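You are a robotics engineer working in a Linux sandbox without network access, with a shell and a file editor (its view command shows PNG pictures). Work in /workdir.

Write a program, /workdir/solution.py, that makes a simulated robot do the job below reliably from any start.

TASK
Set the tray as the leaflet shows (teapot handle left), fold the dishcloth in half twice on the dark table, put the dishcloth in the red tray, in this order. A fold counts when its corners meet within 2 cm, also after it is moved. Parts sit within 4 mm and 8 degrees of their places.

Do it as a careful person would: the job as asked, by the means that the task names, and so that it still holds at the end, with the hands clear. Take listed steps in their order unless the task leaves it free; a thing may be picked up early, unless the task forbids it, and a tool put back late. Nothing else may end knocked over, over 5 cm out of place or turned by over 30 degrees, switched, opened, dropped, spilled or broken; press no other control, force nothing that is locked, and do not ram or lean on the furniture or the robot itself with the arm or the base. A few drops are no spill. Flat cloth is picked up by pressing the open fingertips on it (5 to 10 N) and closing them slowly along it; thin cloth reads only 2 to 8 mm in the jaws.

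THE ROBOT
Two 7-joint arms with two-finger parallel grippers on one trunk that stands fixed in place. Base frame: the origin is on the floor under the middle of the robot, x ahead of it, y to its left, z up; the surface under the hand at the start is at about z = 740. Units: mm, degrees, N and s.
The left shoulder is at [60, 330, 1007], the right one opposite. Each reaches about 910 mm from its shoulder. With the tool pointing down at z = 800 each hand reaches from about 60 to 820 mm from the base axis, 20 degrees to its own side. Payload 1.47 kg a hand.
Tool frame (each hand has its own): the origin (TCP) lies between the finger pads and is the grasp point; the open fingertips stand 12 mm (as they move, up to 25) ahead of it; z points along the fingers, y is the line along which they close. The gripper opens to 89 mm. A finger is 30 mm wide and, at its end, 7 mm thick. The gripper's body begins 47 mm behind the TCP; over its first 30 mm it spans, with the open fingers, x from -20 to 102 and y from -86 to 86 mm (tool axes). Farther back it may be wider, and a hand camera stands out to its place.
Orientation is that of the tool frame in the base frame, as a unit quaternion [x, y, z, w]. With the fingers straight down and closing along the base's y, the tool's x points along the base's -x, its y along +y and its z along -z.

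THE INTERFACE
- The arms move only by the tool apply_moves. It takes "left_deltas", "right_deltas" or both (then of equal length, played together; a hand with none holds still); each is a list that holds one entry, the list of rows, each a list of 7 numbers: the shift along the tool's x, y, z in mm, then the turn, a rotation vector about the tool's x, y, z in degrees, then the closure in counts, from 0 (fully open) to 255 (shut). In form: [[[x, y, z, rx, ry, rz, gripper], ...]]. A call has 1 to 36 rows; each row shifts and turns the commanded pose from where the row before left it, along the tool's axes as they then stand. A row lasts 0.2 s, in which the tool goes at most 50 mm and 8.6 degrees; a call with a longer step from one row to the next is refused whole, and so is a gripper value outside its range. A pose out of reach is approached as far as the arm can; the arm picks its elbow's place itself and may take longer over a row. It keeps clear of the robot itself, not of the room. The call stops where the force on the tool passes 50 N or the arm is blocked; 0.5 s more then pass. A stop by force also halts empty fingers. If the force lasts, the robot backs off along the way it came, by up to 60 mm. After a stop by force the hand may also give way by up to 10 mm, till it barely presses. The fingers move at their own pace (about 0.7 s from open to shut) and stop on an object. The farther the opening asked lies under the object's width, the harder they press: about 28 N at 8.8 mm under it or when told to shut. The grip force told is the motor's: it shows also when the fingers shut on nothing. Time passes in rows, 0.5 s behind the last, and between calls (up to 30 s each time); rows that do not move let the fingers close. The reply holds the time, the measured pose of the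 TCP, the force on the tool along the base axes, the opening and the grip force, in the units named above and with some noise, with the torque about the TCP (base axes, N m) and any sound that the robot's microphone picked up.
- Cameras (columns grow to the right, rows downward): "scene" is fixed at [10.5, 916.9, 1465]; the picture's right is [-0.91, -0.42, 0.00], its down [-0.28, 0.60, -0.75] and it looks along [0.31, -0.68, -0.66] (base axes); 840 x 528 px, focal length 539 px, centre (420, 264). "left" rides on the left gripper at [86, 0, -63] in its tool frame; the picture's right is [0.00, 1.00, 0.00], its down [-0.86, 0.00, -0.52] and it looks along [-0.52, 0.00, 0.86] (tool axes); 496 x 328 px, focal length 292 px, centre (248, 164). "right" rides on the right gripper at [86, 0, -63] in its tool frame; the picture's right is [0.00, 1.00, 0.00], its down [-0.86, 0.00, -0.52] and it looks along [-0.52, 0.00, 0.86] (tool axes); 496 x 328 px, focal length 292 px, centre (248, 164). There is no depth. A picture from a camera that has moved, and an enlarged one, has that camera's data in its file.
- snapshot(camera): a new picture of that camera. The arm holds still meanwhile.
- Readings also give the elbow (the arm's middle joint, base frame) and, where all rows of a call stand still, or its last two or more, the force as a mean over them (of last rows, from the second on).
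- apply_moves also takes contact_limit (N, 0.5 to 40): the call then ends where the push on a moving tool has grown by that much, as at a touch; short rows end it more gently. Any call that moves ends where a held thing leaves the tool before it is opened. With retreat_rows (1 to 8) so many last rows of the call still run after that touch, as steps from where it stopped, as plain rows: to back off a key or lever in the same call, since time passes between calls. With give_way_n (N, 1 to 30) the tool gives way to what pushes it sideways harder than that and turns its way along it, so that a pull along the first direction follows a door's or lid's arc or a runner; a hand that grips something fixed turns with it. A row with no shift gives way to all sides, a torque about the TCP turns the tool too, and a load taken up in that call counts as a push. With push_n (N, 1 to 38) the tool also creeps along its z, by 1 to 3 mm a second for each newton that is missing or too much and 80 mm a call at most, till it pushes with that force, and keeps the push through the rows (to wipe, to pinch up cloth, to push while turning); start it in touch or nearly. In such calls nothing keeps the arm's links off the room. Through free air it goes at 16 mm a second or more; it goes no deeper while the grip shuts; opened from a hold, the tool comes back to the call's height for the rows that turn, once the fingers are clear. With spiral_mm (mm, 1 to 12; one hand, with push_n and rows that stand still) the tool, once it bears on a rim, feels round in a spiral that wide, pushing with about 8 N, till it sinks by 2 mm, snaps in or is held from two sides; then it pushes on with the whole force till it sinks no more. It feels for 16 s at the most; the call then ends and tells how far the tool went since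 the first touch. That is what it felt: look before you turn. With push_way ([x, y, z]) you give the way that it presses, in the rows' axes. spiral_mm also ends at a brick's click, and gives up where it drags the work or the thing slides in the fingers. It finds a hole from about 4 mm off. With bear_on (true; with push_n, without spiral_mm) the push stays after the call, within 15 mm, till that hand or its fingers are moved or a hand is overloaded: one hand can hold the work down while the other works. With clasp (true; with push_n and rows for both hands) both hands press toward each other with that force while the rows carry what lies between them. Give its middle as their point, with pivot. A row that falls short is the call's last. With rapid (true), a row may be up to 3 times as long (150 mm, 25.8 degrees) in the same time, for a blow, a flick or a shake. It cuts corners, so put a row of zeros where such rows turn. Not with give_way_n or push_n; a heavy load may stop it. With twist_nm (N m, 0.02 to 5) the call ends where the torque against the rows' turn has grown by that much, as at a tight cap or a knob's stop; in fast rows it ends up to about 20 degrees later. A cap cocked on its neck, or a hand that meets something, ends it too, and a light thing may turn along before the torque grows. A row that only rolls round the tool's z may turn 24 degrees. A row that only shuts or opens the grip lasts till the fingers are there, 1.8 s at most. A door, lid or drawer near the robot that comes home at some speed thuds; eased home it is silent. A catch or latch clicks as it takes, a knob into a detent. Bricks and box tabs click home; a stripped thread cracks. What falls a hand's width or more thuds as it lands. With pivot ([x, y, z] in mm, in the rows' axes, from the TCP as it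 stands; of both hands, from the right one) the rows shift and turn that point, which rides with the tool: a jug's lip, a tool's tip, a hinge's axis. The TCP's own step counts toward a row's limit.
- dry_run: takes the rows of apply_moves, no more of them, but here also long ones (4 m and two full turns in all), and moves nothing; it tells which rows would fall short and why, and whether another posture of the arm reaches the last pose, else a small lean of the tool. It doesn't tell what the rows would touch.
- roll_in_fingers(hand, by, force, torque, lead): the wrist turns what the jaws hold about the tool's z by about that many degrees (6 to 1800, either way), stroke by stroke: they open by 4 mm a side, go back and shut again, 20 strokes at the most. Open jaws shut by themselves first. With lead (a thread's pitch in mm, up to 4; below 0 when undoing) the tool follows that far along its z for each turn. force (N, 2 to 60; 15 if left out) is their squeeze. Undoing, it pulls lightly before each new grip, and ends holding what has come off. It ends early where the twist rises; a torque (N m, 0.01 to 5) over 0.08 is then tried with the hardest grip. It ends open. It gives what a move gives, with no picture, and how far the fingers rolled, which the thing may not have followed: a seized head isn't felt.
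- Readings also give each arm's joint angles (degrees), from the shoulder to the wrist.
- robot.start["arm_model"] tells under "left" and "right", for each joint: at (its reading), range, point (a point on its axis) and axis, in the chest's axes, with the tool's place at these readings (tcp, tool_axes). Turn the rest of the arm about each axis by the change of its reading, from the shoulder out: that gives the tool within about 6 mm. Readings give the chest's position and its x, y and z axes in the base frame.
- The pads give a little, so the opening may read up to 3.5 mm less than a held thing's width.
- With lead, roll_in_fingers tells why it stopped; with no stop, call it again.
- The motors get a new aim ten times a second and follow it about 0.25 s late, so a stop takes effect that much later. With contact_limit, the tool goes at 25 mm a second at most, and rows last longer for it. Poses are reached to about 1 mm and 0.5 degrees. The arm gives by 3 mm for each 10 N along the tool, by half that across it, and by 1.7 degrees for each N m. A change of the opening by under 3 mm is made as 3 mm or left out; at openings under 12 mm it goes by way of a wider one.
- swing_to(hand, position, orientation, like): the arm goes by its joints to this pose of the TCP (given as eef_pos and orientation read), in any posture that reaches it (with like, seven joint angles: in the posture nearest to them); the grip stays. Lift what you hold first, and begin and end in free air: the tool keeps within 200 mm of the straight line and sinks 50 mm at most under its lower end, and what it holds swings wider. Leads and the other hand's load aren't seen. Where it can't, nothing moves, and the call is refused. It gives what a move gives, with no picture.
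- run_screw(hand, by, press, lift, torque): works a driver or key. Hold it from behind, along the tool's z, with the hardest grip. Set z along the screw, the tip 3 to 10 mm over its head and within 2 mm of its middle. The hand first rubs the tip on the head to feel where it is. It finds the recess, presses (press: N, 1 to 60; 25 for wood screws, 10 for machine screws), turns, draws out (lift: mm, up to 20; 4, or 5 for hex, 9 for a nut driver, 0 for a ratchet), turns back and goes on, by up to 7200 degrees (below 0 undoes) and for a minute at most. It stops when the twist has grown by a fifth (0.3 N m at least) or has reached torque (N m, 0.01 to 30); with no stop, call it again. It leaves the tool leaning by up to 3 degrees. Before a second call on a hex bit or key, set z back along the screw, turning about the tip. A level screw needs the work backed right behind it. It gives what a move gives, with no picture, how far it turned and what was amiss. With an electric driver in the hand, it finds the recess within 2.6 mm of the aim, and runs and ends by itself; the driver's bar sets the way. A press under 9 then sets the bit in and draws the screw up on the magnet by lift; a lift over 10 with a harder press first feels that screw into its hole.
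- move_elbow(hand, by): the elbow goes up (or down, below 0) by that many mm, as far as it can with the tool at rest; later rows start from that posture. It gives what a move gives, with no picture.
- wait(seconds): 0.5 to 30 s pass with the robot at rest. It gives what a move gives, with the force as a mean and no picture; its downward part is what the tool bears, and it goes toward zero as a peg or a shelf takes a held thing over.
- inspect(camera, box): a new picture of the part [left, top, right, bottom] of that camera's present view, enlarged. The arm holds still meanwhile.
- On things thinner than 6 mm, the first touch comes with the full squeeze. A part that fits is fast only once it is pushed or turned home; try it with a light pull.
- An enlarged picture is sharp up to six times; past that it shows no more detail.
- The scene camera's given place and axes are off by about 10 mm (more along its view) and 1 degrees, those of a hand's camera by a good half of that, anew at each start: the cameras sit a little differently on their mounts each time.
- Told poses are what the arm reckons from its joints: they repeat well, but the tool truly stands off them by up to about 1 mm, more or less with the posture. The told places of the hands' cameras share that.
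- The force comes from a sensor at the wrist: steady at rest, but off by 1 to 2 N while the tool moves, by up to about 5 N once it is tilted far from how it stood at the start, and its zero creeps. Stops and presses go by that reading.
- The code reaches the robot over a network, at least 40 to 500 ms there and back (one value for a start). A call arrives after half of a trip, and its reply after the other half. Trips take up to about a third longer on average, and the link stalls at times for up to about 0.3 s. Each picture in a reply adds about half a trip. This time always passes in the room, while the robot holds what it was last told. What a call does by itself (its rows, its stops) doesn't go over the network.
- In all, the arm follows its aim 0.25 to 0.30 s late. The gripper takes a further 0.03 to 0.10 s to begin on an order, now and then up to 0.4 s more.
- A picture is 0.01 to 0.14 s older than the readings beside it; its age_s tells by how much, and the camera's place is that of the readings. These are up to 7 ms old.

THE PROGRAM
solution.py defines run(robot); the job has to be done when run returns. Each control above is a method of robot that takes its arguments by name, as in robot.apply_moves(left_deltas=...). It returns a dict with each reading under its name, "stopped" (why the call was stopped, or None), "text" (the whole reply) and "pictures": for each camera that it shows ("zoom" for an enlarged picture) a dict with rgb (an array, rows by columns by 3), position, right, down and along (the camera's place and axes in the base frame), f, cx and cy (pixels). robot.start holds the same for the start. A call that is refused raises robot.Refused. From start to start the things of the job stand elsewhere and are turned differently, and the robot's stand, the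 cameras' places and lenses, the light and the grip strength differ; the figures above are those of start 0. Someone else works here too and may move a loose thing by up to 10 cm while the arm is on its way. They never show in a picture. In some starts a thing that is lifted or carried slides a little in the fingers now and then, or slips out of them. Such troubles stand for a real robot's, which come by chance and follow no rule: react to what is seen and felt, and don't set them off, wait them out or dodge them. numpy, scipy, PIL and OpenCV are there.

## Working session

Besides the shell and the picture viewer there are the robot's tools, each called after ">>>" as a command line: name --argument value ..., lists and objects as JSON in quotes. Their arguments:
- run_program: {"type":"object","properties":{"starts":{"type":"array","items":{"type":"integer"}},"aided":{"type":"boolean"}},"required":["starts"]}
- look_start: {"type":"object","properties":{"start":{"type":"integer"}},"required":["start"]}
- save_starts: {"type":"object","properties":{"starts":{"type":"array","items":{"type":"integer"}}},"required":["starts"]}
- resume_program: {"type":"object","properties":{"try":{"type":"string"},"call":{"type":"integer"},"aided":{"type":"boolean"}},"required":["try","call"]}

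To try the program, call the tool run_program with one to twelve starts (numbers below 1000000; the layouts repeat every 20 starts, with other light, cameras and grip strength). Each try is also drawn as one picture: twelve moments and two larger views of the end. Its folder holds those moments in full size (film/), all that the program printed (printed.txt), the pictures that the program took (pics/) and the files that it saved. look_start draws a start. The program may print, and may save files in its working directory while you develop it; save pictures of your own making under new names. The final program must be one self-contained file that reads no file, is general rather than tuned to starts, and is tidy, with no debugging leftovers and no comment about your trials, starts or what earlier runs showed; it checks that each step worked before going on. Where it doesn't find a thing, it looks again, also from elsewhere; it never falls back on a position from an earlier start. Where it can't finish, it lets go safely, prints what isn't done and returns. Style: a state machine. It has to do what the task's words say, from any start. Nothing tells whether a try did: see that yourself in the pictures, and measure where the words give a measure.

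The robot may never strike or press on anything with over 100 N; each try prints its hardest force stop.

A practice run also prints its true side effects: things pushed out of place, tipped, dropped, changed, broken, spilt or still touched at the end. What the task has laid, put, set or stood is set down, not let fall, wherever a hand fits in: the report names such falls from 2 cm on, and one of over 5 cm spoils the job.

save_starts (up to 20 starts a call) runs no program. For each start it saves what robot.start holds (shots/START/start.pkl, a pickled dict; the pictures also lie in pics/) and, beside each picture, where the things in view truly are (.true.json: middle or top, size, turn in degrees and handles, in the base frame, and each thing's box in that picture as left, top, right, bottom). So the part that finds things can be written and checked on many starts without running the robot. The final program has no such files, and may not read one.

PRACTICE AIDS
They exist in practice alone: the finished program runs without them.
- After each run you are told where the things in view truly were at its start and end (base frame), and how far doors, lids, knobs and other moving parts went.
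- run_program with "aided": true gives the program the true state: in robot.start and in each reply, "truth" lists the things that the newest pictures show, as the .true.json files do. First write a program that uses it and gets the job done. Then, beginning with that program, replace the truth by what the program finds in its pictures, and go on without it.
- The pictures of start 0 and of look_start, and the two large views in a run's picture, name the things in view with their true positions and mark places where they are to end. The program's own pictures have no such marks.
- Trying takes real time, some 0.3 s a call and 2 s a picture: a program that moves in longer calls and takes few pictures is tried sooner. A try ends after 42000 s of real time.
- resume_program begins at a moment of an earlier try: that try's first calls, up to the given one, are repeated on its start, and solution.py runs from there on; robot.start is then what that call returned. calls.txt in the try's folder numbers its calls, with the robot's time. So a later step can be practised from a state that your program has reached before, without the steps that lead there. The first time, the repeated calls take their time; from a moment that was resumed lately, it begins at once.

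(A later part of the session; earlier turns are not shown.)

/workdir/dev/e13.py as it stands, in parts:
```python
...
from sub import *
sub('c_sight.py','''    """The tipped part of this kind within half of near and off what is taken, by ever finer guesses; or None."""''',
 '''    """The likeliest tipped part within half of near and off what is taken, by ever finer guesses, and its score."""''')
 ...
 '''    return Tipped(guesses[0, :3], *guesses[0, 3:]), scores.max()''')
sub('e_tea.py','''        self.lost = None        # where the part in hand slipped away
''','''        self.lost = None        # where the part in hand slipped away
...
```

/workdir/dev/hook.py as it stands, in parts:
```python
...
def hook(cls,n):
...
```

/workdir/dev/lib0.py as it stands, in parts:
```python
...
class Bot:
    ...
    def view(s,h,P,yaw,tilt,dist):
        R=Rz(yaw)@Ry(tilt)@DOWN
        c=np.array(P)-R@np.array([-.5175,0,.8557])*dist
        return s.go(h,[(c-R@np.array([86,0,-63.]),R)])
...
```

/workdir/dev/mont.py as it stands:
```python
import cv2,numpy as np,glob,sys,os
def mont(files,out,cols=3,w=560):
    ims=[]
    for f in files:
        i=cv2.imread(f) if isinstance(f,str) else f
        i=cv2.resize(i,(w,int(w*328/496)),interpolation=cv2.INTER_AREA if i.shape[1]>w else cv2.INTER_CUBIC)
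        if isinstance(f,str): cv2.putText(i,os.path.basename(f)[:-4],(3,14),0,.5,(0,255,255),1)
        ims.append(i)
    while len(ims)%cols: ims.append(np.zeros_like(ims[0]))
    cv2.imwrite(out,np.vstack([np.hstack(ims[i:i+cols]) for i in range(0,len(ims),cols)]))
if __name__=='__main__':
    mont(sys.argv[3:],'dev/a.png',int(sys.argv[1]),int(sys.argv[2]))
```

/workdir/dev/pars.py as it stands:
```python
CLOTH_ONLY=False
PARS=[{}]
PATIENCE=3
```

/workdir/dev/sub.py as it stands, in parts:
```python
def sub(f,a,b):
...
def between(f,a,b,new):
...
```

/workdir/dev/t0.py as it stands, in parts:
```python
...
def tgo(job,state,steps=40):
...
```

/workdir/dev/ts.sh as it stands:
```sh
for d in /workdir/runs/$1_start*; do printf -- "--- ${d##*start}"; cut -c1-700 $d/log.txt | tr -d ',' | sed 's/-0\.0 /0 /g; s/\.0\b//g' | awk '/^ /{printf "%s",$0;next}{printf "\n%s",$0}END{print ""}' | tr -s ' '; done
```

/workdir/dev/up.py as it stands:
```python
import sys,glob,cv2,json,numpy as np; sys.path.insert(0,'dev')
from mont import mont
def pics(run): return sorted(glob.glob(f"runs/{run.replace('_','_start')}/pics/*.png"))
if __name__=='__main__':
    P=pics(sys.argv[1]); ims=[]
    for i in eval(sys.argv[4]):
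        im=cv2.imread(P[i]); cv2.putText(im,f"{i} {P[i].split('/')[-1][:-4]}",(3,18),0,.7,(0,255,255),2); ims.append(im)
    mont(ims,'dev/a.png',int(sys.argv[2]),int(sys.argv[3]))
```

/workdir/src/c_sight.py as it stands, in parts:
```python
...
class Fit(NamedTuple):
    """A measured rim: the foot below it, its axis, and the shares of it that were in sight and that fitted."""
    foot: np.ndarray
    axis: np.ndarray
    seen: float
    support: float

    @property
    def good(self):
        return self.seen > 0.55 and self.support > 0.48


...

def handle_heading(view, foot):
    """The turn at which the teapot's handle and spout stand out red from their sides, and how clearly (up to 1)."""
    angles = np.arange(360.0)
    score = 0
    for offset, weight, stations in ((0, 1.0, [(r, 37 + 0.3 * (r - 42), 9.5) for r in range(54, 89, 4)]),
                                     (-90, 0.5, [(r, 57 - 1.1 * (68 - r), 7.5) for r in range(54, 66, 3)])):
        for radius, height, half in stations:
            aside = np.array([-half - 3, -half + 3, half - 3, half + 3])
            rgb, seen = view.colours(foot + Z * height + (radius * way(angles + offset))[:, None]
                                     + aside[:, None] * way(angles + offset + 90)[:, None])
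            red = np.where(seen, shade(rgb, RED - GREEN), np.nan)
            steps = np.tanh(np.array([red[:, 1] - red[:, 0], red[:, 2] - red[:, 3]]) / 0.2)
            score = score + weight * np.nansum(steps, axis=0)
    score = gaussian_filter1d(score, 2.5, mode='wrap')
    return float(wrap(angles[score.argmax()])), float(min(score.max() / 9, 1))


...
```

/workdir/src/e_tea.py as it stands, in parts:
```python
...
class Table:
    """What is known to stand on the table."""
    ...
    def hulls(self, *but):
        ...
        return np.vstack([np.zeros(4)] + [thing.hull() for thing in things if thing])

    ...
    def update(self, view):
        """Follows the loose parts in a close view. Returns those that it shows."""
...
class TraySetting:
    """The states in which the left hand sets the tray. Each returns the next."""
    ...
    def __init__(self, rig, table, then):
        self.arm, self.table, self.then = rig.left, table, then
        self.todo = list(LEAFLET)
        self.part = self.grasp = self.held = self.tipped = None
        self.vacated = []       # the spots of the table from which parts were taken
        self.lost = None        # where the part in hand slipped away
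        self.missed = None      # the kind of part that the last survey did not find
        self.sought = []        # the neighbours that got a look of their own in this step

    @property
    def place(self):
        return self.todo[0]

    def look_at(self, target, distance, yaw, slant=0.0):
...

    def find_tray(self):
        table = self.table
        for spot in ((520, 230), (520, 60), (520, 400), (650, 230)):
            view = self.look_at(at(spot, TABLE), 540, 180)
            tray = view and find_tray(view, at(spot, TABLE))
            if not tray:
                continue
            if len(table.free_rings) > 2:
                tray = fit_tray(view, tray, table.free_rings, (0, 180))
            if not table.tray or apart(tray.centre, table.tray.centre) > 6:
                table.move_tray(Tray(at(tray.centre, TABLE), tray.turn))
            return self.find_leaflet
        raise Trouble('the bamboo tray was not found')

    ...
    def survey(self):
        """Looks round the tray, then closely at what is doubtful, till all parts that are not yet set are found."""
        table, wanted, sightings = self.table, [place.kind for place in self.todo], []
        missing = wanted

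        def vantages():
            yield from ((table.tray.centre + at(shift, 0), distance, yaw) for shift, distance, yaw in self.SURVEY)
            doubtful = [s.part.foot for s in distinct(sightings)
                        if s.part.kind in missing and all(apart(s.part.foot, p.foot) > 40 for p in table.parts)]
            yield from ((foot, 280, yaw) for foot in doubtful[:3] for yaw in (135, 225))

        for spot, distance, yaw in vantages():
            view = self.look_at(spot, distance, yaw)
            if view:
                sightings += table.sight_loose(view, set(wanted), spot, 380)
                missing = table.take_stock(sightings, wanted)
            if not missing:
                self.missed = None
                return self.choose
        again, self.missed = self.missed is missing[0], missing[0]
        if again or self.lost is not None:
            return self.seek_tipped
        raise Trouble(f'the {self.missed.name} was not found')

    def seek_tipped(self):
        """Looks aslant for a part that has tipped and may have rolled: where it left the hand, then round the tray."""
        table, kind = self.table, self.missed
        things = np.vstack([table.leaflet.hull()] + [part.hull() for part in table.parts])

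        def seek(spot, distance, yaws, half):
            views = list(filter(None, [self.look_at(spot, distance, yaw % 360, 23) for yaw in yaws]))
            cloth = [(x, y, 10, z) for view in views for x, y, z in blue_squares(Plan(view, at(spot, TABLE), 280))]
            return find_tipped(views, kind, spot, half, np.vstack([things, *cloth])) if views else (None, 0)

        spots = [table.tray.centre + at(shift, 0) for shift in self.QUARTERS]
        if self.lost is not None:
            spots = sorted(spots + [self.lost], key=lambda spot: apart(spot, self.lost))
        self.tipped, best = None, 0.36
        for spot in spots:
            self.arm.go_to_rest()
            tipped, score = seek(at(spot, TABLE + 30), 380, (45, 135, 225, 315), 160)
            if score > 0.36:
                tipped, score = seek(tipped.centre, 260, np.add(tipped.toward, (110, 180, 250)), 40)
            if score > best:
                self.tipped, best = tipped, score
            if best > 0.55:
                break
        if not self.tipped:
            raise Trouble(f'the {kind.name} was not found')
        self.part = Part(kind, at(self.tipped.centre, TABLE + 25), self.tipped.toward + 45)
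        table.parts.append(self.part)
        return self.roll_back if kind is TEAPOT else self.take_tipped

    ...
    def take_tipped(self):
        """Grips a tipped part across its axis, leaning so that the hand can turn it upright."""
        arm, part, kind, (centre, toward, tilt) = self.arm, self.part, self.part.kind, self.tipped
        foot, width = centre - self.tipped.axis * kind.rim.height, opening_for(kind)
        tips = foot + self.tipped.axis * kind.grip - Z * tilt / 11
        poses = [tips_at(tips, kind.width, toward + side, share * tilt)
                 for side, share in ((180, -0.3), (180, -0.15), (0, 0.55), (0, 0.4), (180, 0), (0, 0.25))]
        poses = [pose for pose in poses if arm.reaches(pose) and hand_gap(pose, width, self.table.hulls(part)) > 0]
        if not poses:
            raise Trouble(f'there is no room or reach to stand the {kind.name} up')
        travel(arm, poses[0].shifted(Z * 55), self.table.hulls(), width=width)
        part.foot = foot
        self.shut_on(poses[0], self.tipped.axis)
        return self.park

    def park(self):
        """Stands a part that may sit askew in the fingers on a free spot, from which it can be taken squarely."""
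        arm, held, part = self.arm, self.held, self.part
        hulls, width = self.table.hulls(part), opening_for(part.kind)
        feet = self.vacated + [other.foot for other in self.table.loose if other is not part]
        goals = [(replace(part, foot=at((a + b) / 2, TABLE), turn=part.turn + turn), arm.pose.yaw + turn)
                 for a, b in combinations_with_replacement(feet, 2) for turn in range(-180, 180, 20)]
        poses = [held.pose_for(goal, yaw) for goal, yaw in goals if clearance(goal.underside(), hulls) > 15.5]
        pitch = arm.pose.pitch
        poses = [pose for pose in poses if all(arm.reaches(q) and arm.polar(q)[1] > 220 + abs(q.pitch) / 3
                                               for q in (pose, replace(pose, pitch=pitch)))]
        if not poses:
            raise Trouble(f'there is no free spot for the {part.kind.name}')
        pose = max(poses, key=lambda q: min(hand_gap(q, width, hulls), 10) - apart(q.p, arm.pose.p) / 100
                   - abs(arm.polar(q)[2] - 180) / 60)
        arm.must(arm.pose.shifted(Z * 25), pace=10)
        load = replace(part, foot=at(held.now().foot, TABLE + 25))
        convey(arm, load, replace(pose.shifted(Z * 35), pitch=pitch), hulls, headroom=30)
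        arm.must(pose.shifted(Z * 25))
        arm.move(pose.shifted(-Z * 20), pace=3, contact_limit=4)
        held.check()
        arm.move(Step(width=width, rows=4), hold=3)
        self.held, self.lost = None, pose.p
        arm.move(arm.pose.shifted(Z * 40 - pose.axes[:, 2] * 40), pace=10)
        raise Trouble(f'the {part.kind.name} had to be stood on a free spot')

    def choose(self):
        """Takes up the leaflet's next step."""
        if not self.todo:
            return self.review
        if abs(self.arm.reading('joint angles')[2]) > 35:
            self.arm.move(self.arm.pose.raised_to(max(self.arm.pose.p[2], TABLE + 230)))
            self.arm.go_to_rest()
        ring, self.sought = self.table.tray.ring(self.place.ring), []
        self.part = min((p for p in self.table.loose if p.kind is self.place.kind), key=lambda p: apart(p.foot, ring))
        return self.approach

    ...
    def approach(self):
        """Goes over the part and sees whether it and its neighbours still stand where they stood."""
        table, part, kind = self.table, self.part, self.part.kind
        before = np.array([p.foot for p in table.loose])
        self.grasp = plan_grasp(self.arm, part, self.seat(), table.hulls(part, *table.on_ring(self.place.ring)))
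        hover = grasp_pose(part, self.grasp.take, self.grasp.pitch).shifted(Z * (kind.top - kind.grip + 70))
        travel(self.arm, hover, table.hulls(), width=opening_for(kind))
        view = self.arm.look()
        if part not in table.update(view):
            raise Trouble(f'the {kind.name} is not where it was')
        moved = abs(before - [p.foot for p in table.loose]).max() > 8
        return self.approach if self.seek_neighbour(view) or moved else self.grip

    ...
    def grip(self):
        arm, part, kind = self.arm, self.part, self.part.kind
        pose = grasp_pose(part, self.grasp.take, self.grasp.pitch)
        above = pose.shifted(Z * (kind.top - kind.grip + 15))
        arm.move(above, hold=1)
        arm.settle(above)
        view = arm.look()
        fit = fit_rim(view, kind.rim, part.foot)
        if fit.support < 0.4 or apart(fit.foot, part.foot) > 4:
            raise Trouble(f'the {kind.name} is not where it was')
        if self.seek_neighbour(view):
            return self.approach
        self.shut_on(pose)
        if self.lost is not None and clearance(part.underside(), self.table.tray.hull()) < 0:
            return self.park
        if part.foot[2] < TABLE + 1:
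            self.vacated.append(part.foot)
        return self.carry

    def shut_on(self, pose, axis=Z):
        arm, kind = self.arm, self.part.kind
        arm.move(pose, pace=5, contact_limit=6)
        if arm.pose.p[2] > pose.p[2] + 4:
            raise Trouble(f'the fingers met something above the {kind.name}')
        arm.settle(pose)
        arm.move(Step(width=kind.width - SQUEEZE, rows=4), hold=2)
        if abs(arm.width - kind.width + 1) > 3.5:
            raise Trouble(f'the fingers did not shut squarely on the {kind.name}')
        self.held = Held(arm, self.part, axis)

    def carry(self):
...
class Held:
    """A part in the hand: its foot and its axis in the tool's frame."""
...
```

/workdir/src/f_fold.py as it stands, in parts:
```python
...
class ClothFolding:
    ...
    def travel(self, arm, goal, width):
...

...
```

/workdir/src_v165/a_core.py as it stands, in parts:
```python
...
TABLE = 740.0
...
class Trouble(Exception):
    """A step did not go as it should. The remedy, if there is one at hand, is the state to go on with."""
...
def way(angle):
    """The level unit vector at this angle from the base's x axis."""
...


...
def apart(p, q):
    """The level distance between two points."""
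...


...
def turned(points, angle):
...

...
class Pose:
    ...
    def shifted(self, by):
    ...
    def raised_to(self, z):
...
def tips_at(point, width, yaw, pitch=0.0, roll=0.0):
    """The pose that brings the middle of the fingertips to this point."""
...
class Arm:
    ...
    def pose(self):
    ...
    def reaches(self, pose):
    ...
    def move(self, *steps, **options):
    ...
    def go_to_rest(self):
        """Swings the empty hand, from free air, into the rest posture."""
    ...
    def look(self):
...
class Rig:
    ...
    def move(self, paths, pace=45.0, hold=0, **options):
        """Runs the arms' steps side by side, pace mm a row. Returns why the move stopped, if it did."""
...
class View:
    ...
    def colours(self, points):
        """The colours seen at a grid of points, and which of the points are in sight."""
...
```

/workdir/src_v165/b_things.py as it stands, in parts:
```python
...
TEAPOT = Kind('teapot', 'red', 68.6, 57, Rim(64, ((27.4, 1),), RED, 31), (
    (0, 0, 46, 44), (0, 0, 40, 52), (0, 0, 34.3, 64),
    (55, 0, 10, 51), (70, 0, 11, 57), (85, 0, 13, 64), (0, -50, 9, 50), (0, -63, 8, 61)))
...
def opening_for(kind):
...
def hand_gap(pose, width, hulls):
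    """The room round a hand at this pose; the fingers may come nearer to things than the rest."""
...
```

View /workdir/dev/a.png

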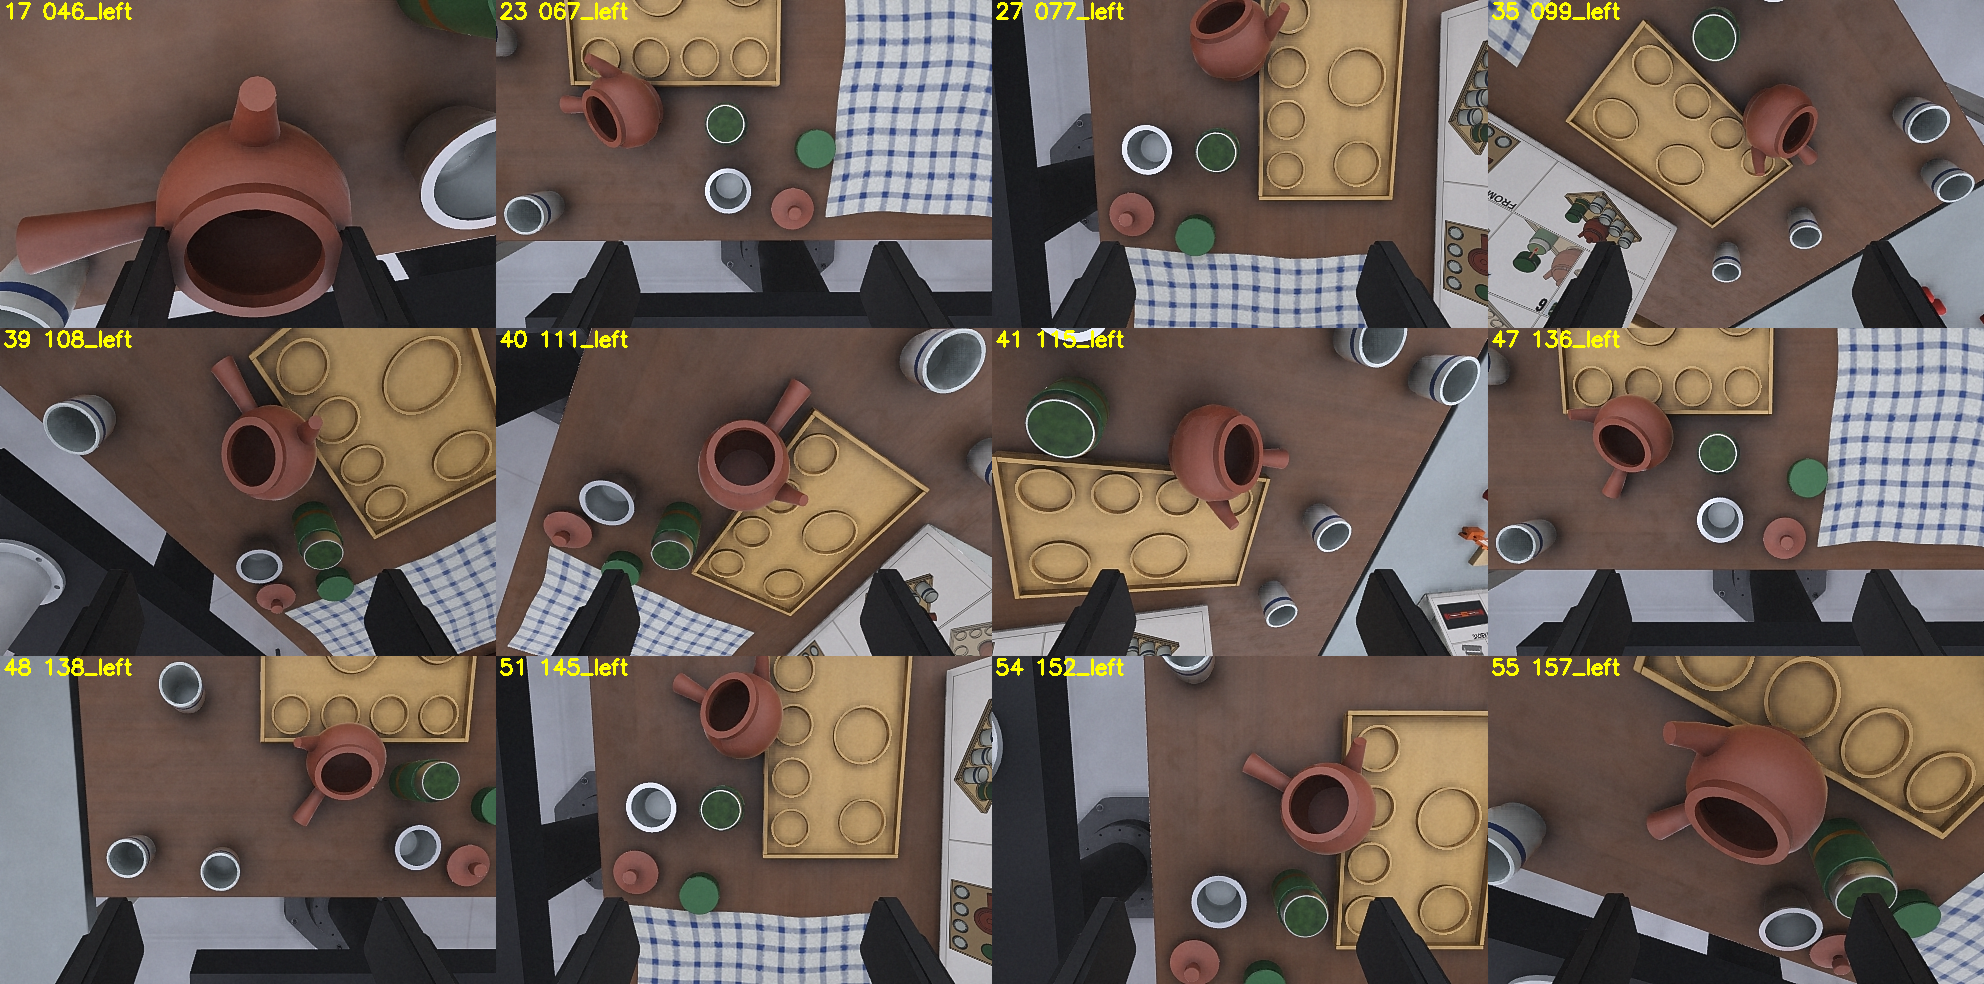

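```bash
cd /workdir && cat > dev/e14.py <<'E'
import sys; sys.path.insert(0,'dev')
from sub import *
sub('c_sight.py','def handle_heading(view, foot):','def handle_heading(view, foot, lean=Rotation.identity()):')
sub('c_sight.py','''            rgb, seen = view.colours(foot + Z * height + (radius * way(angles + offset))[:, None]
                                     + aside[:, None] * way(angles + offset + 90)[:, None])
''','''            spots = (radius * way(angles + offset))[:, None] + aside[:, None] * way(angles + offset + 90)[:, None]
            rgb, seen = view.colours(foot + (spots + Z * height) @ lean.as_matrix().T)
''')
sub('c_sight.py','''    @property
    def axis(self):
        return turned([np.sin(np.radians(self.tilt)), 0, np.cos(np.radians(self.tilt))], self.toward)
''','''    @property
    def lean(self):
        return Rotation.from_rotvec(way(self.toward + 90) * self.tilt, degrees=True)
''')
sub('e_tea.py','''        self.missed = None      # the kind of part that the last survey did not find
''','''        self.missed = None      # the kind of part that was missed since the last grip
''')
sub('e_tea.py','''                self.missed = None
                return self.choose
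        again, self.missed = self.missed is missing[0], missing[0]
        if again or self.lost is not None:
            return self.seek_tipped
        raise Trouble(f'the {self.missed.name} was not found')
''','''                return self.choose
        return self.miss(missing[0])

    def miss(self, kind):
        """A part that is missed twice, or after a slip, may have tipped."""
        again, self.missed = self.missed is kind, kind
        if again or self.lost is not None:
            return self.seek_tipped
        raise Trouble(f'the {kind.name} does not stand where it was sought')
''')
sub('e_tea.py','''        for spot in spots:
            self.arm.go_to_rest()
''','''        for spot in spots:
            self.unwind()
''')
sub('e_tea.py','''        return self.roll_back if kind is TEAPOT else self.take_tipped''','''        return self.roll_back if kind is TEAPOT and self.tipped.tilt > 28 else self.take_tipped''')
between('e_tea.py','''        """Grips a tipped part across its axis''','''    def park(self):''','''        """Grips a tipped part across its axis, leaning so that the hand can turn it upright."""
        arm, part, kind, (centre, toward, tilt) = self.arm, self.part, self.part.kind, self.tipped
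        lean, axis, width = self.tipped.lean, self.tipped.lean.apply(Z), opening_for(kind)
        foot = centre - axis * kind.rim.height
        tips = foot + axis * kind.grip
        if kind is TEAPOT:
            part.turn = handle_heading(arm.look(), foot, lean)[0]
            turns = Rotation.from_euler('z', part.turn + np.c_[[90, 270, 65, 115, 245, 295]], degrees=True)
            poses = [tips_at(tips, kind.width, *angles) for angles in (lean * turns).as_euler('ZYX', degrees=True)]
        else:
            poses = [tips_at(tips - Z * tilt / 11, kind.width, toward + side, share * tilt)
                     for side, share in ((180, -0.3), (180, -0.15), (0, 0.55), (0, 0.4), (180, 0), (0, 0.25))]
        poses = [pose for pose in poses if arm.reaches(pose) and hand_gap(pose, width, self.table.hulls(part)) > 0]
        if not poses:
            raise Trouble(f'there is no room or reach to stand the {kind.name} up')
        travel(arm, poses[0].shifted(Z * 55), self.table.hulls(), width=width)
        part.foot = foot
        self.shut_on(poses[0], axis)
        return self.park

''')
sub('e_tea.py','''            self.arm.move(self.arm.pose.raised_to(max(self.arm.pose.p[2], TABLE + 230)))
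            self.arm.go_to_rest()
''','''            self.unwind()
''')
sub('e_tea.py','''    def find_tray(self):
''','''    def unwind(self):
        self.arm.move(self.arm.pose.raised_to(max(self.arm.pose.p[2], TABLE + 230)))
        self.arm.go_to_rest()

    def find_tray(self):
''')
sub('e_tea.py','''        if part not in table.update(view):
            raise Trouble(f'the {kind.name} is not where it was')
''','''        if part not in table.update(view):
            table.parts.remove(part)
            return self.miss(kind)
''')
sub('e_tea.py','''apart(fit.foot, part.foot) > 4:
            raise Trouble(f'the {kind.name} is not where it was')
''','''apart(fit.foot, part.foot) > 4:
            self.table.parts.remove(part)
            return self.miss(kind)
''')
sub('e_tea.py','''        self.held = Held(arm, self.part, axis)
''','''        self.held, self.missed = Held(arm, self.part, axis), None
''')
E
python3 dev/e14.py; grep -n "\.axis" src/*.py | head -20; sed -n '28,36p;86,100p' runs/166_start219/calls.txt | tr '\n' ';'; cat dev/t0.py | head -60; cat dev/mk3.py
```

```text
src/e_tea.py:478:        self.foot, self.axis = self.gripped
src/e_tea.py:488:                best, found = score, (foot, fit.axis @ pose.axes)
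src/e_tea.py:508:            self.axis = axis + tilt * (np.linalg.norm(tilt) > 0.12)
src/e_tea.py:518:        pose = Pose(goal.foot, yaw, float(np.clip(np.degrees(np.arctan2(self.axis[0], -self.axis[2])), -35, 62)))
28 63.8 s snapshot;29 65.3 s apply_moves;30 66.4 s apply_moves;31 67.5 s apply_moves;32 67.6 s snapshot;33 69.4 s apply_moves;34 70.5 s apply_moves;35 73.2 s apply_moves;36 73.3 s snapshot;86 189.4 s apply_moves;87 189.5 s snapshot;88 197.5 s apply_moves;89 200.1 s apply_moves;90 200.2 s snapshot;91 208.7 s apply_moves;92 211.2 s apply_moves;93 216.1 s apply_moves;94 218.2 s apply_moves;95 221.1 s apply_moves;96 223.3 s swing_to;97 227.0 s apply_moves;98 227.1 s snapshot;99 230.1 s apply_moves;100 230.3 s snapshot;def tea_of(rig):
    d=RD[min(RD,key=lambda t:abs(t+1-rig.reply['time_s']))]; t=Table(); t.tray=Tray(at(d['tray'],TABLE)); job=TraySetting(rig,t,None)
    rig.left.mount=np.array(d['mount']); rig.left.calibrated=True; job.vacated=list(np.array(d['spots']))
    for k in range(d['done']): p=job.seat(); p.placed=True; t.parts.append(p); job.todo.pop(0)
    job.lost=rig.left.pose.p; return job
def tilts(rig): return [(t['name'][-6:],np.round(t['centre']).tolist(),t['tilt']) for t in rig.truth or [] if t['name'] in KINDS and t.get('tilt',0)>3]
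def tgo(job,state,steps=40):
    n=len(job.todo); bad=0; rig=job.arm.rig; seq=[]
    while state and len(job.todo)==n and bad<2 and len(seq)<steps:
        name=state.__name__; seq.append(name)
        try: state=state()
        except Trouble as e: state=e.remedy or job.recover; bad+=1
        if name=='seek_tipped' and job.tipped: log(name,job.tipped.centre,job.tipped.toward,job.tipped.tilt,tilts(rig))
        if name in('roll_back','park','take_tipped'): rig.left.look(name); log(name,rig.left.width,rig.left.pose.pitch,tilts(rig))
    log(*[s[:5] for s in seq],'OK' if len(job.todo)<n else 'FAIL')
_ft=find_tipped
def find_tipped(views,kind,*a):
    import time; t=time.process_time(); r=_ft(views,kind,*a); log(' ft',len(views),int(time.process_time()-t),r and int(100*likeness(views,kind,np.array([[*r.centre,r.toward,r.tilt]]))[0])); return r
def run(robot):
    import traceback
    rig=Rig(robot); rig.truth=[]; rig.reply=robot.wait(seconds=.5)
    for a in (rig.left,rig.right): a.asked=a.width
    try: exp(rig)
    except Exception: log(traceback.format_exc()[-350:])
    finally: dump()
def lay(job,spot,yaw,w=48.5):
    L=job.arm; L.move(L.pose.shifted(Z*60),pace=15); L.move(*L.route(L.pose,Pose(at(spot,L.pose.p[2]),yaw,L.pose.pitch)),pace=20)
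    L.move(replace(L.pose,pitch=L.pose.pitch+52),pace=15); L.move(L.pose.shifted(-Z*90),pace=4,contact_limit=4); L.move(Step(width=80,rows=3),hold=4); L.move(L.pose.shifted(Z*100))
    job.lost=L.pose.p; job.held=None
def until(job,name,steps=30):
    state=job.recover; seq=[]; rig=job.arm.rig; bad=0
    while state.__name__!=name and len(seq)<steps and bad<3:
        n=state.__name__; seq.append(n[:5])
        try: state=state()
        except Trouble as e: log('TR',n,str(e)[:60],rig.left.width); state=e.remedy or job.recover; bad+=1
        if n=='seek_tipped' and job.tipped: log(n,job.tipped.centre,job.tipped.toward,job.tipped.tilt,tilts(rig))
        if n in('roll_back','park','take_tipped'): rig.left.look(n); log(n,rig.left.width,rig.left.pose.pitch,tilts(rig))
    log(*seq); return state.__name__==name
exec(open('dev/vt.py').read())
import os
D=eval(open('dev/rd3.txt').read()) if os.path.exists('dev/rd3.txt') else {}
for a in sys.argv[1:]:
    r,call=a.split(':'); d=r.replace('_','_start'); M=meta(d); C=[l.split() for l in open(f'runs/{d}/calls.txt')][:int(call)]
    n=sum('snapshot' in c for c in C); T={t['name']:t for m in M[:n] for t in m['truth']}
    first={(t['name'],*np.round(tfoot(t)/5)):tfoot(t).tolist() for m in M[:9] for t in m['truth'] if t['name'] in KINDS}
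    D[float(C[-1][1])]=dict(mount=M[n-1]['mount'].tolist(),tray=T['bamboo tea tray']['centre'],done=sum(m['label']=='check' for m in M[:n]),spots=list(first.values()))
    print(a,C[-1],D[float(C[-1][1])]['done'])
open('dev/rd3.txt','w').write(repr(D))
```

```bash
cd /workdir && sed -i "s/r and int(100\*likeness(views,kind,np.array(\[\[\*r.centre,r.toward,r.tilt\]\]))\[0\]))/int(100*r[1]))/" dev/t0.py && grep -n "ft'" dev/t0.py | cut -c1-220; (cat src/[a-g]_*.py dev/devtools.py dev/pars.py dev/hook.py dev/t0.py; echo "def exp(rig): job=TraySetting(rig,Table(),None); job.lost=np.array([470.,280,740]); job.vacated=[np.array([387.,263,740])]; tgo(job,job.find_tray)") > solution.py; python3 -c "import solution"
```

```text
18:    import time; t=time.process_time(); r=_ft(views,kind,*a); log(' ft',len(views),int(time.process_time()-t),int(100*r[1])); return r
```

>>> resume_program --try "166_start219" --call 96 --aided true

```text
start 219: the program ran to its end; ended at 487 s after 111 calls; force stops 0; side effects: tea pot is still touched; picture: runs/167_start219/film.png
truly, at the start (base frame, mm): clay teapot middle [387.0, 286.0, 772.0], turned 165.0 degrees; tea strainer middle [362.0, 157.0, 758.0], turned 91.0 degrees; teapot lid middle [331.0, 69.0, 756.0], turned 98.0 degrees; green tea caddy middle [448.0, 158.0, 775.0], turned 94.0 degrees; caddy lid middle [415.0, 41.0, 750.0], turned -2.0 degrees; tasting cup middle [335.0, 411.0, 765.0], turned 88.0 degrees; tasting cup middle [557.0, 454.0, 765.0], turned -63.0 degrees; tasting cup middle [703.0, 424.0, 765.0], turned -118.0 degrees; dishcloth middle [489.0, -126.0, 741.0], its own corners [[316.0, 20.0, 741.0], [311.0, -253.0, 741.0], [654.0, -265.0, 741.0], [659.0, 9.0, 742.0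]], 100% lying open; dark table top [630.0, 0.0, 740.0], turned -90.0 degrees; towel basket top [500.0, -400.0, 745.0], turned -90.0 degrees; bamboo tea tray middle [585.0, 225.0, 748.0], turned -90.0 degrees
truly, at the end (base frame, mm): clay teapot middle [465.0, 266.0, 781.0], turned -87.0 degrees; tea strainer middle [362.0, 157.0, 758.0], turned 91.0 degrees; teapot lid middle [331.0, 69.0, 756.0], turned 98.0 degrees; green tea caddy middle [448.0, 158.0, 775.0], turned 94.0 degrees; caddy lid middle [415.0, 41.0, 750.0], turned -2.0 degrees; tasting cup middle [335.0, 411.0, 765.0], turned 88.0 degrees; tasting cup middle [352.0, 527.0, 765.0], turned -109.0 degrees; tasting cup middle [703.0, 424.0, 765.0], turned -118.0 degrees; dishcloth middle [489.0, -126.0, 741.0], its own corners [[316.0, 20.0, 741.0], [311.0, -253.0, 741.0], [654.0, -265.0, 741.0], [659.0, 9.0, 742.0]], 100% lying open; dark table top [630.0, 0.0, 740.0], turned -90.0 degrees; towel basket top [500.0, -400.0, 745.0], turned -90.0 degrees; bamboo tea tray middle [585.0, 225.0, 748.0], turned -90.0 degrees; red tray middle [500.0, -400.0, 755.0], turned -90.0 degrees; tea tray leaflet middle [831.0, 120.0, 873.0], turned -86.0 degrees
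```

```bash
cd /workdir && sh dev/ts.sh 167; python3 -c "
import sys; sys.path.insert(0,'dev')
from up import pics
P=pics('166_202'); print([(i,p.split('/')[-1][4]) for i,p in enumerate(P) if i>58])"
```

```text
--- 219 ft 4 4 79 ft 3 0 74
seek_tipped [455 265.9 809.3] -205.2 35.7 [('teapot' [459 282 769] 34)]
TROUBLE roll_back the teapot had to be rolled back onto its foot 358 pic 23 0 88.8 [-20.7 8.4 66 50 34]
roll_back 0 0.2 [('teapot' [467 267 781] 15)] ft 4 3 79 ft 3 0 74
seek_tipped [456.8 265 809.1] 163.5 35.5 [('teapot' [453 273 767] 34)]
TROUBLE roll_back the teapot had to be rolled back onto its foot 486 pic 45 0 88.8 [-21.7 7.1 70 33 34]
roll_back 0 -0.1 [('teapot' [465 266 781] 13)]
find_ find_ measu surve choos appro seek_ roll_ recov find_ find_ measu surve choos appro seek_ roll_ FAIL
[(59, 'l'), (60, 'l'), (61, 'l'), (62, 'l'), (63, 'l'), (64, 'r'), (65, 'r'), (66, 'r'), (67, 'r'), (68, 'r'), (69, 'r'), (70, 'r'), (71, 'r'), (72, 'r'), (73, 'r'), (74, 'l'), (75, 'l'), (76, 'r'), (77, 'l'), (78, 'r'), (79, 'r'), (80, 'r'), (81, 'r'), (82, 'r'), (83, 'r'), (84, 'r'), (85, 'r')]
```

```bash
cd /workdir && cat > dev/e15.py <<'E'
import sys; sys.path.insert(0,'dev')
from sub import *
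sub('e_tea.py','''        return self.roll_back if kind is TEAPOT and self.tipped.tilt > 28 else self.take_tipped''','''        return self.take_tipped''')
sub('e_tea.py','''        if not poses:
            raise Trouble(f'there is no room or reach to stand''','''        if not poses and kind is TEAPOT:
            return self.roll_back
        if not poses:
            raise Trouble(f'there is no room or reach to stand''')
E
python3 dev/e15.py; cat > dev/t219.sh <<'E'
cd /workdir; (cat src/[a-g]_*.py dev/devtools.py dev/pars.py dev/hook.py dev/t0.py; echo "def exp(rig): job=TraySetting(rig,Table(),None); job.lost=np.array([470.,280,740]); job.vacated=[np.array([387.,263,740])]; tgo(job,job.find_tray)") > solution.py; python3 -c "import solution"
E
sh dev/t219.sh
```

```text
(no output)
```

>>> resume_program --try "166_start219" --call 96 --aided true

```text
start 219: the program ran to its end; ended at 447 s after 108 calls; force stops 0; side effects: none; picture: runs/168_start219/film.png
truly, at the start (base frame, mm): clay teapot middle [387.0, 286.0, 772.0], turned 165.0 degrees; tea strainer middle [362.0, 157.0, 758.0], turned 91.0 degrees; teapot lid middle [331.0, 69.0, 756.0], turned 98.0 degrees; green tea caddy middle [448.0, 158.0, 775.0], turned 94.0 degrees; caddy lid middle [415.0, 41.0, 750.0], turned -2.0 degrees; tasting cup middle [335.0, 411.0, 765.0], turned 88.0 degrees; tasting cup middle [557.0, 454.0, 765.0], turned -63.0 degrees; tasting cup middle [703.0, 424.0, 765.0], turned -118.0 degrees; dishcloth middle [489.0, -126.0, 741.0], its own corners [[316.0, 20.0, 741.0], [311.0, -253.0, 741.0], [654.0, -265.0, 741.0], [659.0, 9.0, 742.0]], 100% lying open; dark table top [630.0, 0.0, 740.0], turned -90.0 degrees; towel basket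 top [500.0, -400.0, 745.0], turned -90.0 degrees; bamboo tea tray middle [585.0, 225.0, 748.0], turned -90.0 degrees
truly, at the end (base frame, mm): clay teapot middle [632.0, 272.0, 780.0], turned -179.0 degrees; tea strainer middle [362.0, 157.0, 758.0], turned 91.0 degrees; teapot lid middle [331.0, 69.0, 756.0], turned 98.0 degrees; green tea caddy middle [448.0, 158.0, 775.0], turned 94.0 degrees; caddy lid middle [415.0, 41.0, 750.0], turned -2.0 degrees; tasting cup middle [335.0, 411.0, 765.0], turned 88.0 degrees; tasting cup middle [352.0, 527.0, 765.0], turned -109.0 degrees; tasting cup middle [557.0, 454.0, 765.0], turned -63.0 degrees; tasting cup middle [703.0, 424.0, 765.0], turned -118.0 degrees; dishcloth middle [489.0, -126.0, 741.0], its own corners [[316.0, 20.0, 741.0], [311.0, -253.0, 741.0], [654.0, -265.0, 741.0], [659.0, 9.0, 742.0]], 100% lying open; dark table top [630.0, 0.0, 740.0], turned -90.0 degrees; towel basket top [500.0, -400.0, 745.0], turned -90.0 degrees; bamboo tea tray middle [585.0, 225.0, 748.0], turned -90.0 degrees; tea tray leaflet middle [831.0, 120.0, 873.0], turned -86.0 degrees; red tray middle [500.0, -400.0, 755.0], turned -90.0 degrees
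```

```bash
cd /workdir && sh dev/ts.sh 168; sed -n '37,44p' runs/166_start219/calls.txt | tr '\n' ';'; python3 dev/up.py 166_202 4 496 "[72,74,75,76,77,78,79,82]"
```

```text
--- 219 ft 4 4 79 ft 3 1 74
seek_tipped [454.4 264.9 809.8] 160.9 33.1 [('teapot' [459 282 769] 34)]
take_tipped 65.6 6.7 [('teapot' [459 281 770] 33)]
TROUBLE park the teapot had to be stood on a free spot 374 pic 26 84.4 88.8 [11.8 -3.1 57.2 -1 33]
park 84.4 0 []
find_ find_ measu surve choos appro seek_ take_ park recov find_ find_ measu surve choos appro grip carry set_d check OK
37 76.8 s apply_moves;38 78.3 s apply_moves;39 80.6 s apply_moves;40 82.1 s swing_to;41 85.9 s apply_moves;42 86.0 s snapshot;43 89.0 s apply_moves;44 89.2 s snapshot;
```

View /workdir/dev/a.png

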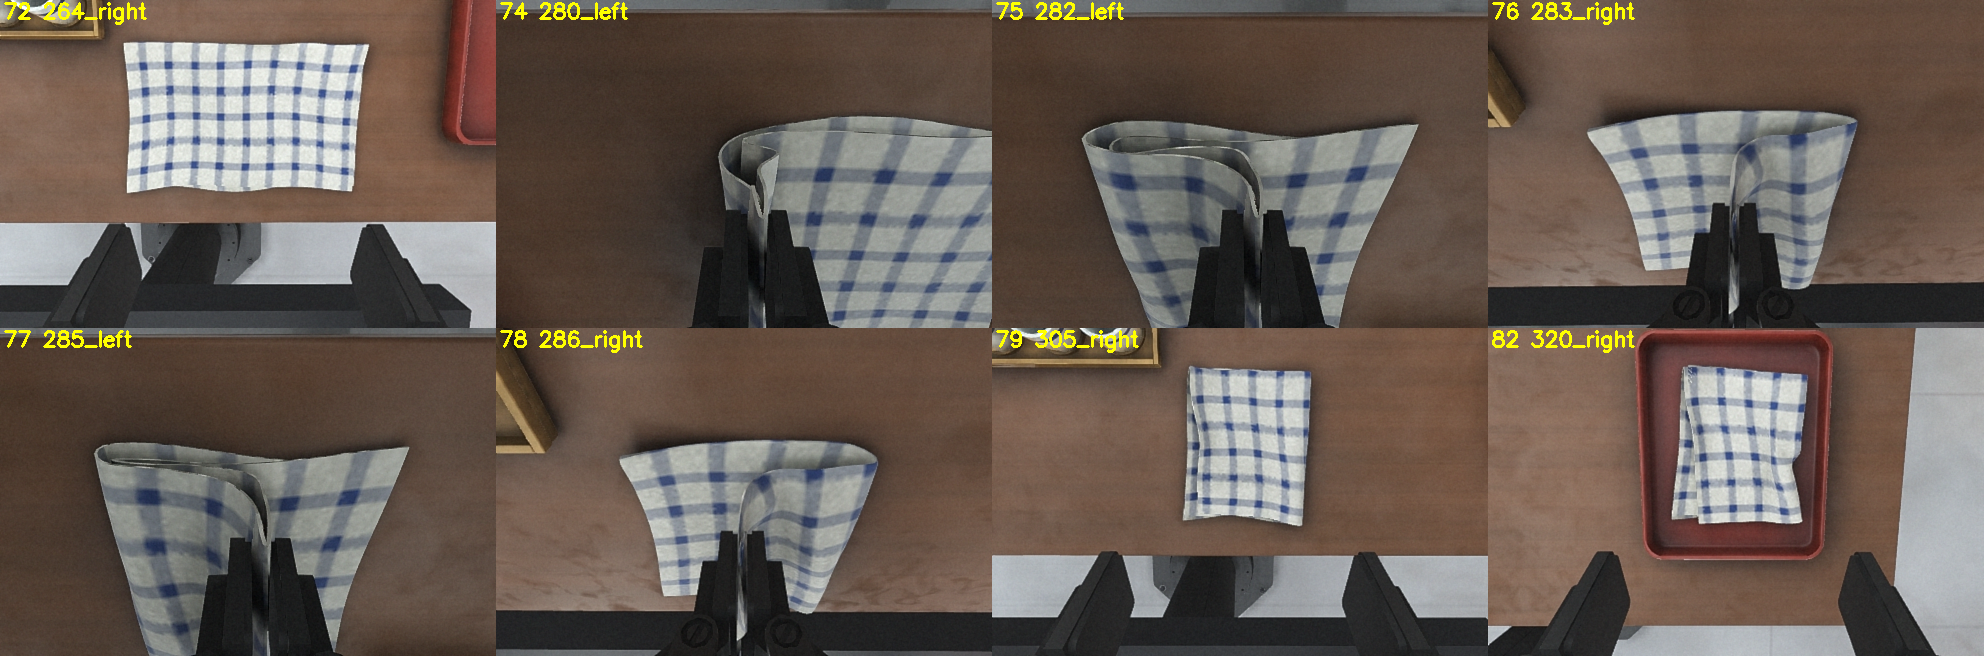

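```bash
cd /workdir && grep -ln "tug" dev/*.py src_v*/*.py runs/*/solution.py | sed 's/_start.*//' | sort | uniq -c | tr '\n' ' '; f=$(grep -ln "def tug" runs/*/solution.py | tail -1); echo $f; grep -n "def tug" -A28 $f | cut -c1-220 | head -70
```

```text
      1 dev/y1.py       1 runs/139       1 runs/140       1 runs/141       1 runs/142       1 runs/143       1 runs/146       1 runs/147       1 runs/148       1 runs/149       1 runs/150       1 runs/151       1 runs/152       1 runs/153 runs/153_start33/solution.py
1999:def tug(job,by,F=10,w=50):
2000-    rig=job.rig; R=rig.right; c,_=corners(rig); h=Hold(c[0]+[38,38,0],225); H=Hands(rig,{R:h})
2001-    job.travel(R,h.pose(40,w),w); H.must(lambda a,h:[h.pose(4,w)],pace=8,hold=1); H.press(F,5)
2002-    H.move(lambda a,h:[a.pose.shifted(way(218)*by)],pace=3,hold=1,push_n=F,bear_on=True); H.rise(40); gam(rig,'tug%d'%by)
2003-_os=EdgeGrip.outer_share
2004-def os2(self,arm,u):
2005-    s=_os(self,arm,u); log(' sh%d'%(100*s),*([arm.pose.p] if not self.plies else [])); return s
2006-EdgeGrip.outer_share=os2
2007-def hang(job,H=135,top_lean=0,end=(15,6)):
2008-    rig=job.rig; arm=rig.right
2009-    job.measure(job.sheet.centre,330,9); rep(rig,'S'); shot(LAST['right'],job.sheet.centre,125,'S')
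2010-    job.take_stack(); s=job.sheet; crease=at(s.ends(s.centre,s.y)[0],TABLE)
2011-    P=lambda d,h,lean,w=0: leaning(crease+s.y*d+Z*h,w,s.turn+180,lean)
2012-    arm.must(P(30,H*.45,30),P(75,H,top_lean),pace=12,hold=5); rep(rig,' up'); rig.robot.snapshot(camera='scene')
2013-    arm.must(P(25,H*.7,top_lean),P(-10,H*.35,15),P(-25,20,15),pace=12,hold=1)
2014-    arm.move(P(-30,end[1],end[0]),pace=5,contact_limit=8); rep(rig,' dn')
2015-    arm.move(Step(arm.pose.shifted(P(0,0,15,25).p-P(0,0,15).p),25,3),P(-43,34,15,25),P(-50,80,10,25),pace=6,hold=1)
2016-    rep(rig,'L')
2017-    s=job.measure(s.centre-s.y*50,330,9); shot(LAST['right'],s.centre,125,'L')
2018-    hold=Hold(at(s.corner(-1,1)+s.x*38-s.y*28,TABLE),s.turn+90); job.travel(arm,hold.pose(50,44),44); Hands(rig,{arm:hold}).knead(); rep(rig,'K')
2019-def stack(job):
2020-    job.sheet.centre=at(corners(job.rig)[1]['centre'],749)
2021-RD={'134_190': {'key': [[11.2, 461.4, 230.1, 1189.5], [17.0, 527.3, 312.9, 1188.5], [21.1, 485.1, 294.7, 948.7], [26.5, 429.6, 331.8, 898.0], [31.8, 484.4, 369.2, 947.7], [37.0, 331.3, 241.8, 1053.6], [40.8, 287.2, 
2022-def exp(rig):
2023-    job=job_of(rig); L,R=rig.left,rig.right; stack(job); go(job.check_stack)
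```

```bash
cd /workdir && cut -c1-260 dev/y0.py | head -24; grep -n "^def " dev/y1.py | cut -c1-100; for r in 165_start202 165_start207 165_start201 166_start202; do echo $r; tail -22 runs/$r/calls.txt | awk '{printf "%s%s ",$1,substr($4,1,2)}'; echo; done
```

```text
def job_of(rig):
    now=[[rig.reply['time_s']-1,*a.pose.p] for a in (rig.left,rig.right)]; ds=[d for d in RD.values() if cdist(now,d['key']).min()<1.5]; assert len(ds)==1,len(ds); d=ds[0]; t=Table(); t.tray=Tray(at(d['tray'],TABLE)); t.leaflet=Leaflet(at(d['leaf'][0],TABLE)-w
    t.red_tray=RedTray(t.tray.centre+[-85,-625,0],0); job=ClothFolding(rig,t,None)
    for a in (rig.left,rig.right): a.mount=np.array(d['mount'][a.name]); a.calibrated=True
    job.flat,job.sheet=[Sheet(*map(np.array,d[k]),True) for k in('flat','dbl')]; job.folds=1
    return job
def held(job):
    rig=job.rig; s=job.sheet; L,R=rig.left,rig.right; L.asked=R.asked=0
    job.hands=Hands(rig,{a:Hold(at(a.pose.to_base([0,0,24.8]),TABLE)-s.y*45,s.turn+k,p) for a,k,p in ((R,180,-14),(L,0,0))}); rep(rig,' held'); return job.hands
def go(state,until=None):
    job=state.__self__; n=0
    while state and state.__name__!=until and n<3:
        try: state=state()
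        except Trouble as e: state=e.remedy or job.recover; n+=1
def top(rig,label):
    R=rig.right; c,t=corners(rig); t=at(t['centre'],749); R.move(R.pose.raised_to(max(R.pose.p[2],840)),Step(R.vantage(t,330,180),89),hold=2); v=R.look(); shot(v,t,G.get('half',125),label); return find_sheet(v,t,749)
def trace(rig,look=()):
    f=Rig.move
    def g(self,paths,*a,**k):
        s=f(self,paths,*a,**k)
        if min(a.pose.p[2] for a in paths)<TABLE+110:
            rep(self,' %s%d'%(G['state'][:2],min(a.pose.p[2] for a in paths)-TABLE-25)); [a.look(G['state']) for a in look]
        return s
    Rig.move=g
1:def gam(rig,tag):
3:def tug(job,by,F=10,w=50):
8:def os2(self,arm,u):
11:def hang(job,H=135,top_lean=0,end=(15,6)):
23:def stack(job):
165_start202
372sn 373ap 374ap 375ap 376ap 377ap 378ap 379ap 380sn 381ap 382sn 383ap 384ap 385ap 386ap 387ap 388ap 389sn 390ap 391sn 392sw 393sw 
165_start207
286sn 287ap 288ap 289ap 290ap 291ap 292ap 293ap 294sn 295ap 296sn 297ap 298ap 299ap 300ap 301ap 302ap 303sn 304ap 305sn 306sw 307sw 
165_start201
316sn 317ap 318ap 319ap 320ap 321ap 322ap 323ap 324sn 325ap 326sn 327ap 328ap 329ap 330ap 331ap 332ap 333sn 334ap 335sn 336sw 337sw 
166_start202
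270ap 271ap 272ap 273ap 274ap 275ap 276ap 277ap 278sn 279ap 280sn 281ap 282ap 283ap 284ap 285ap 286ap 287sn 288ap 289sn 290sw 291sw 
```

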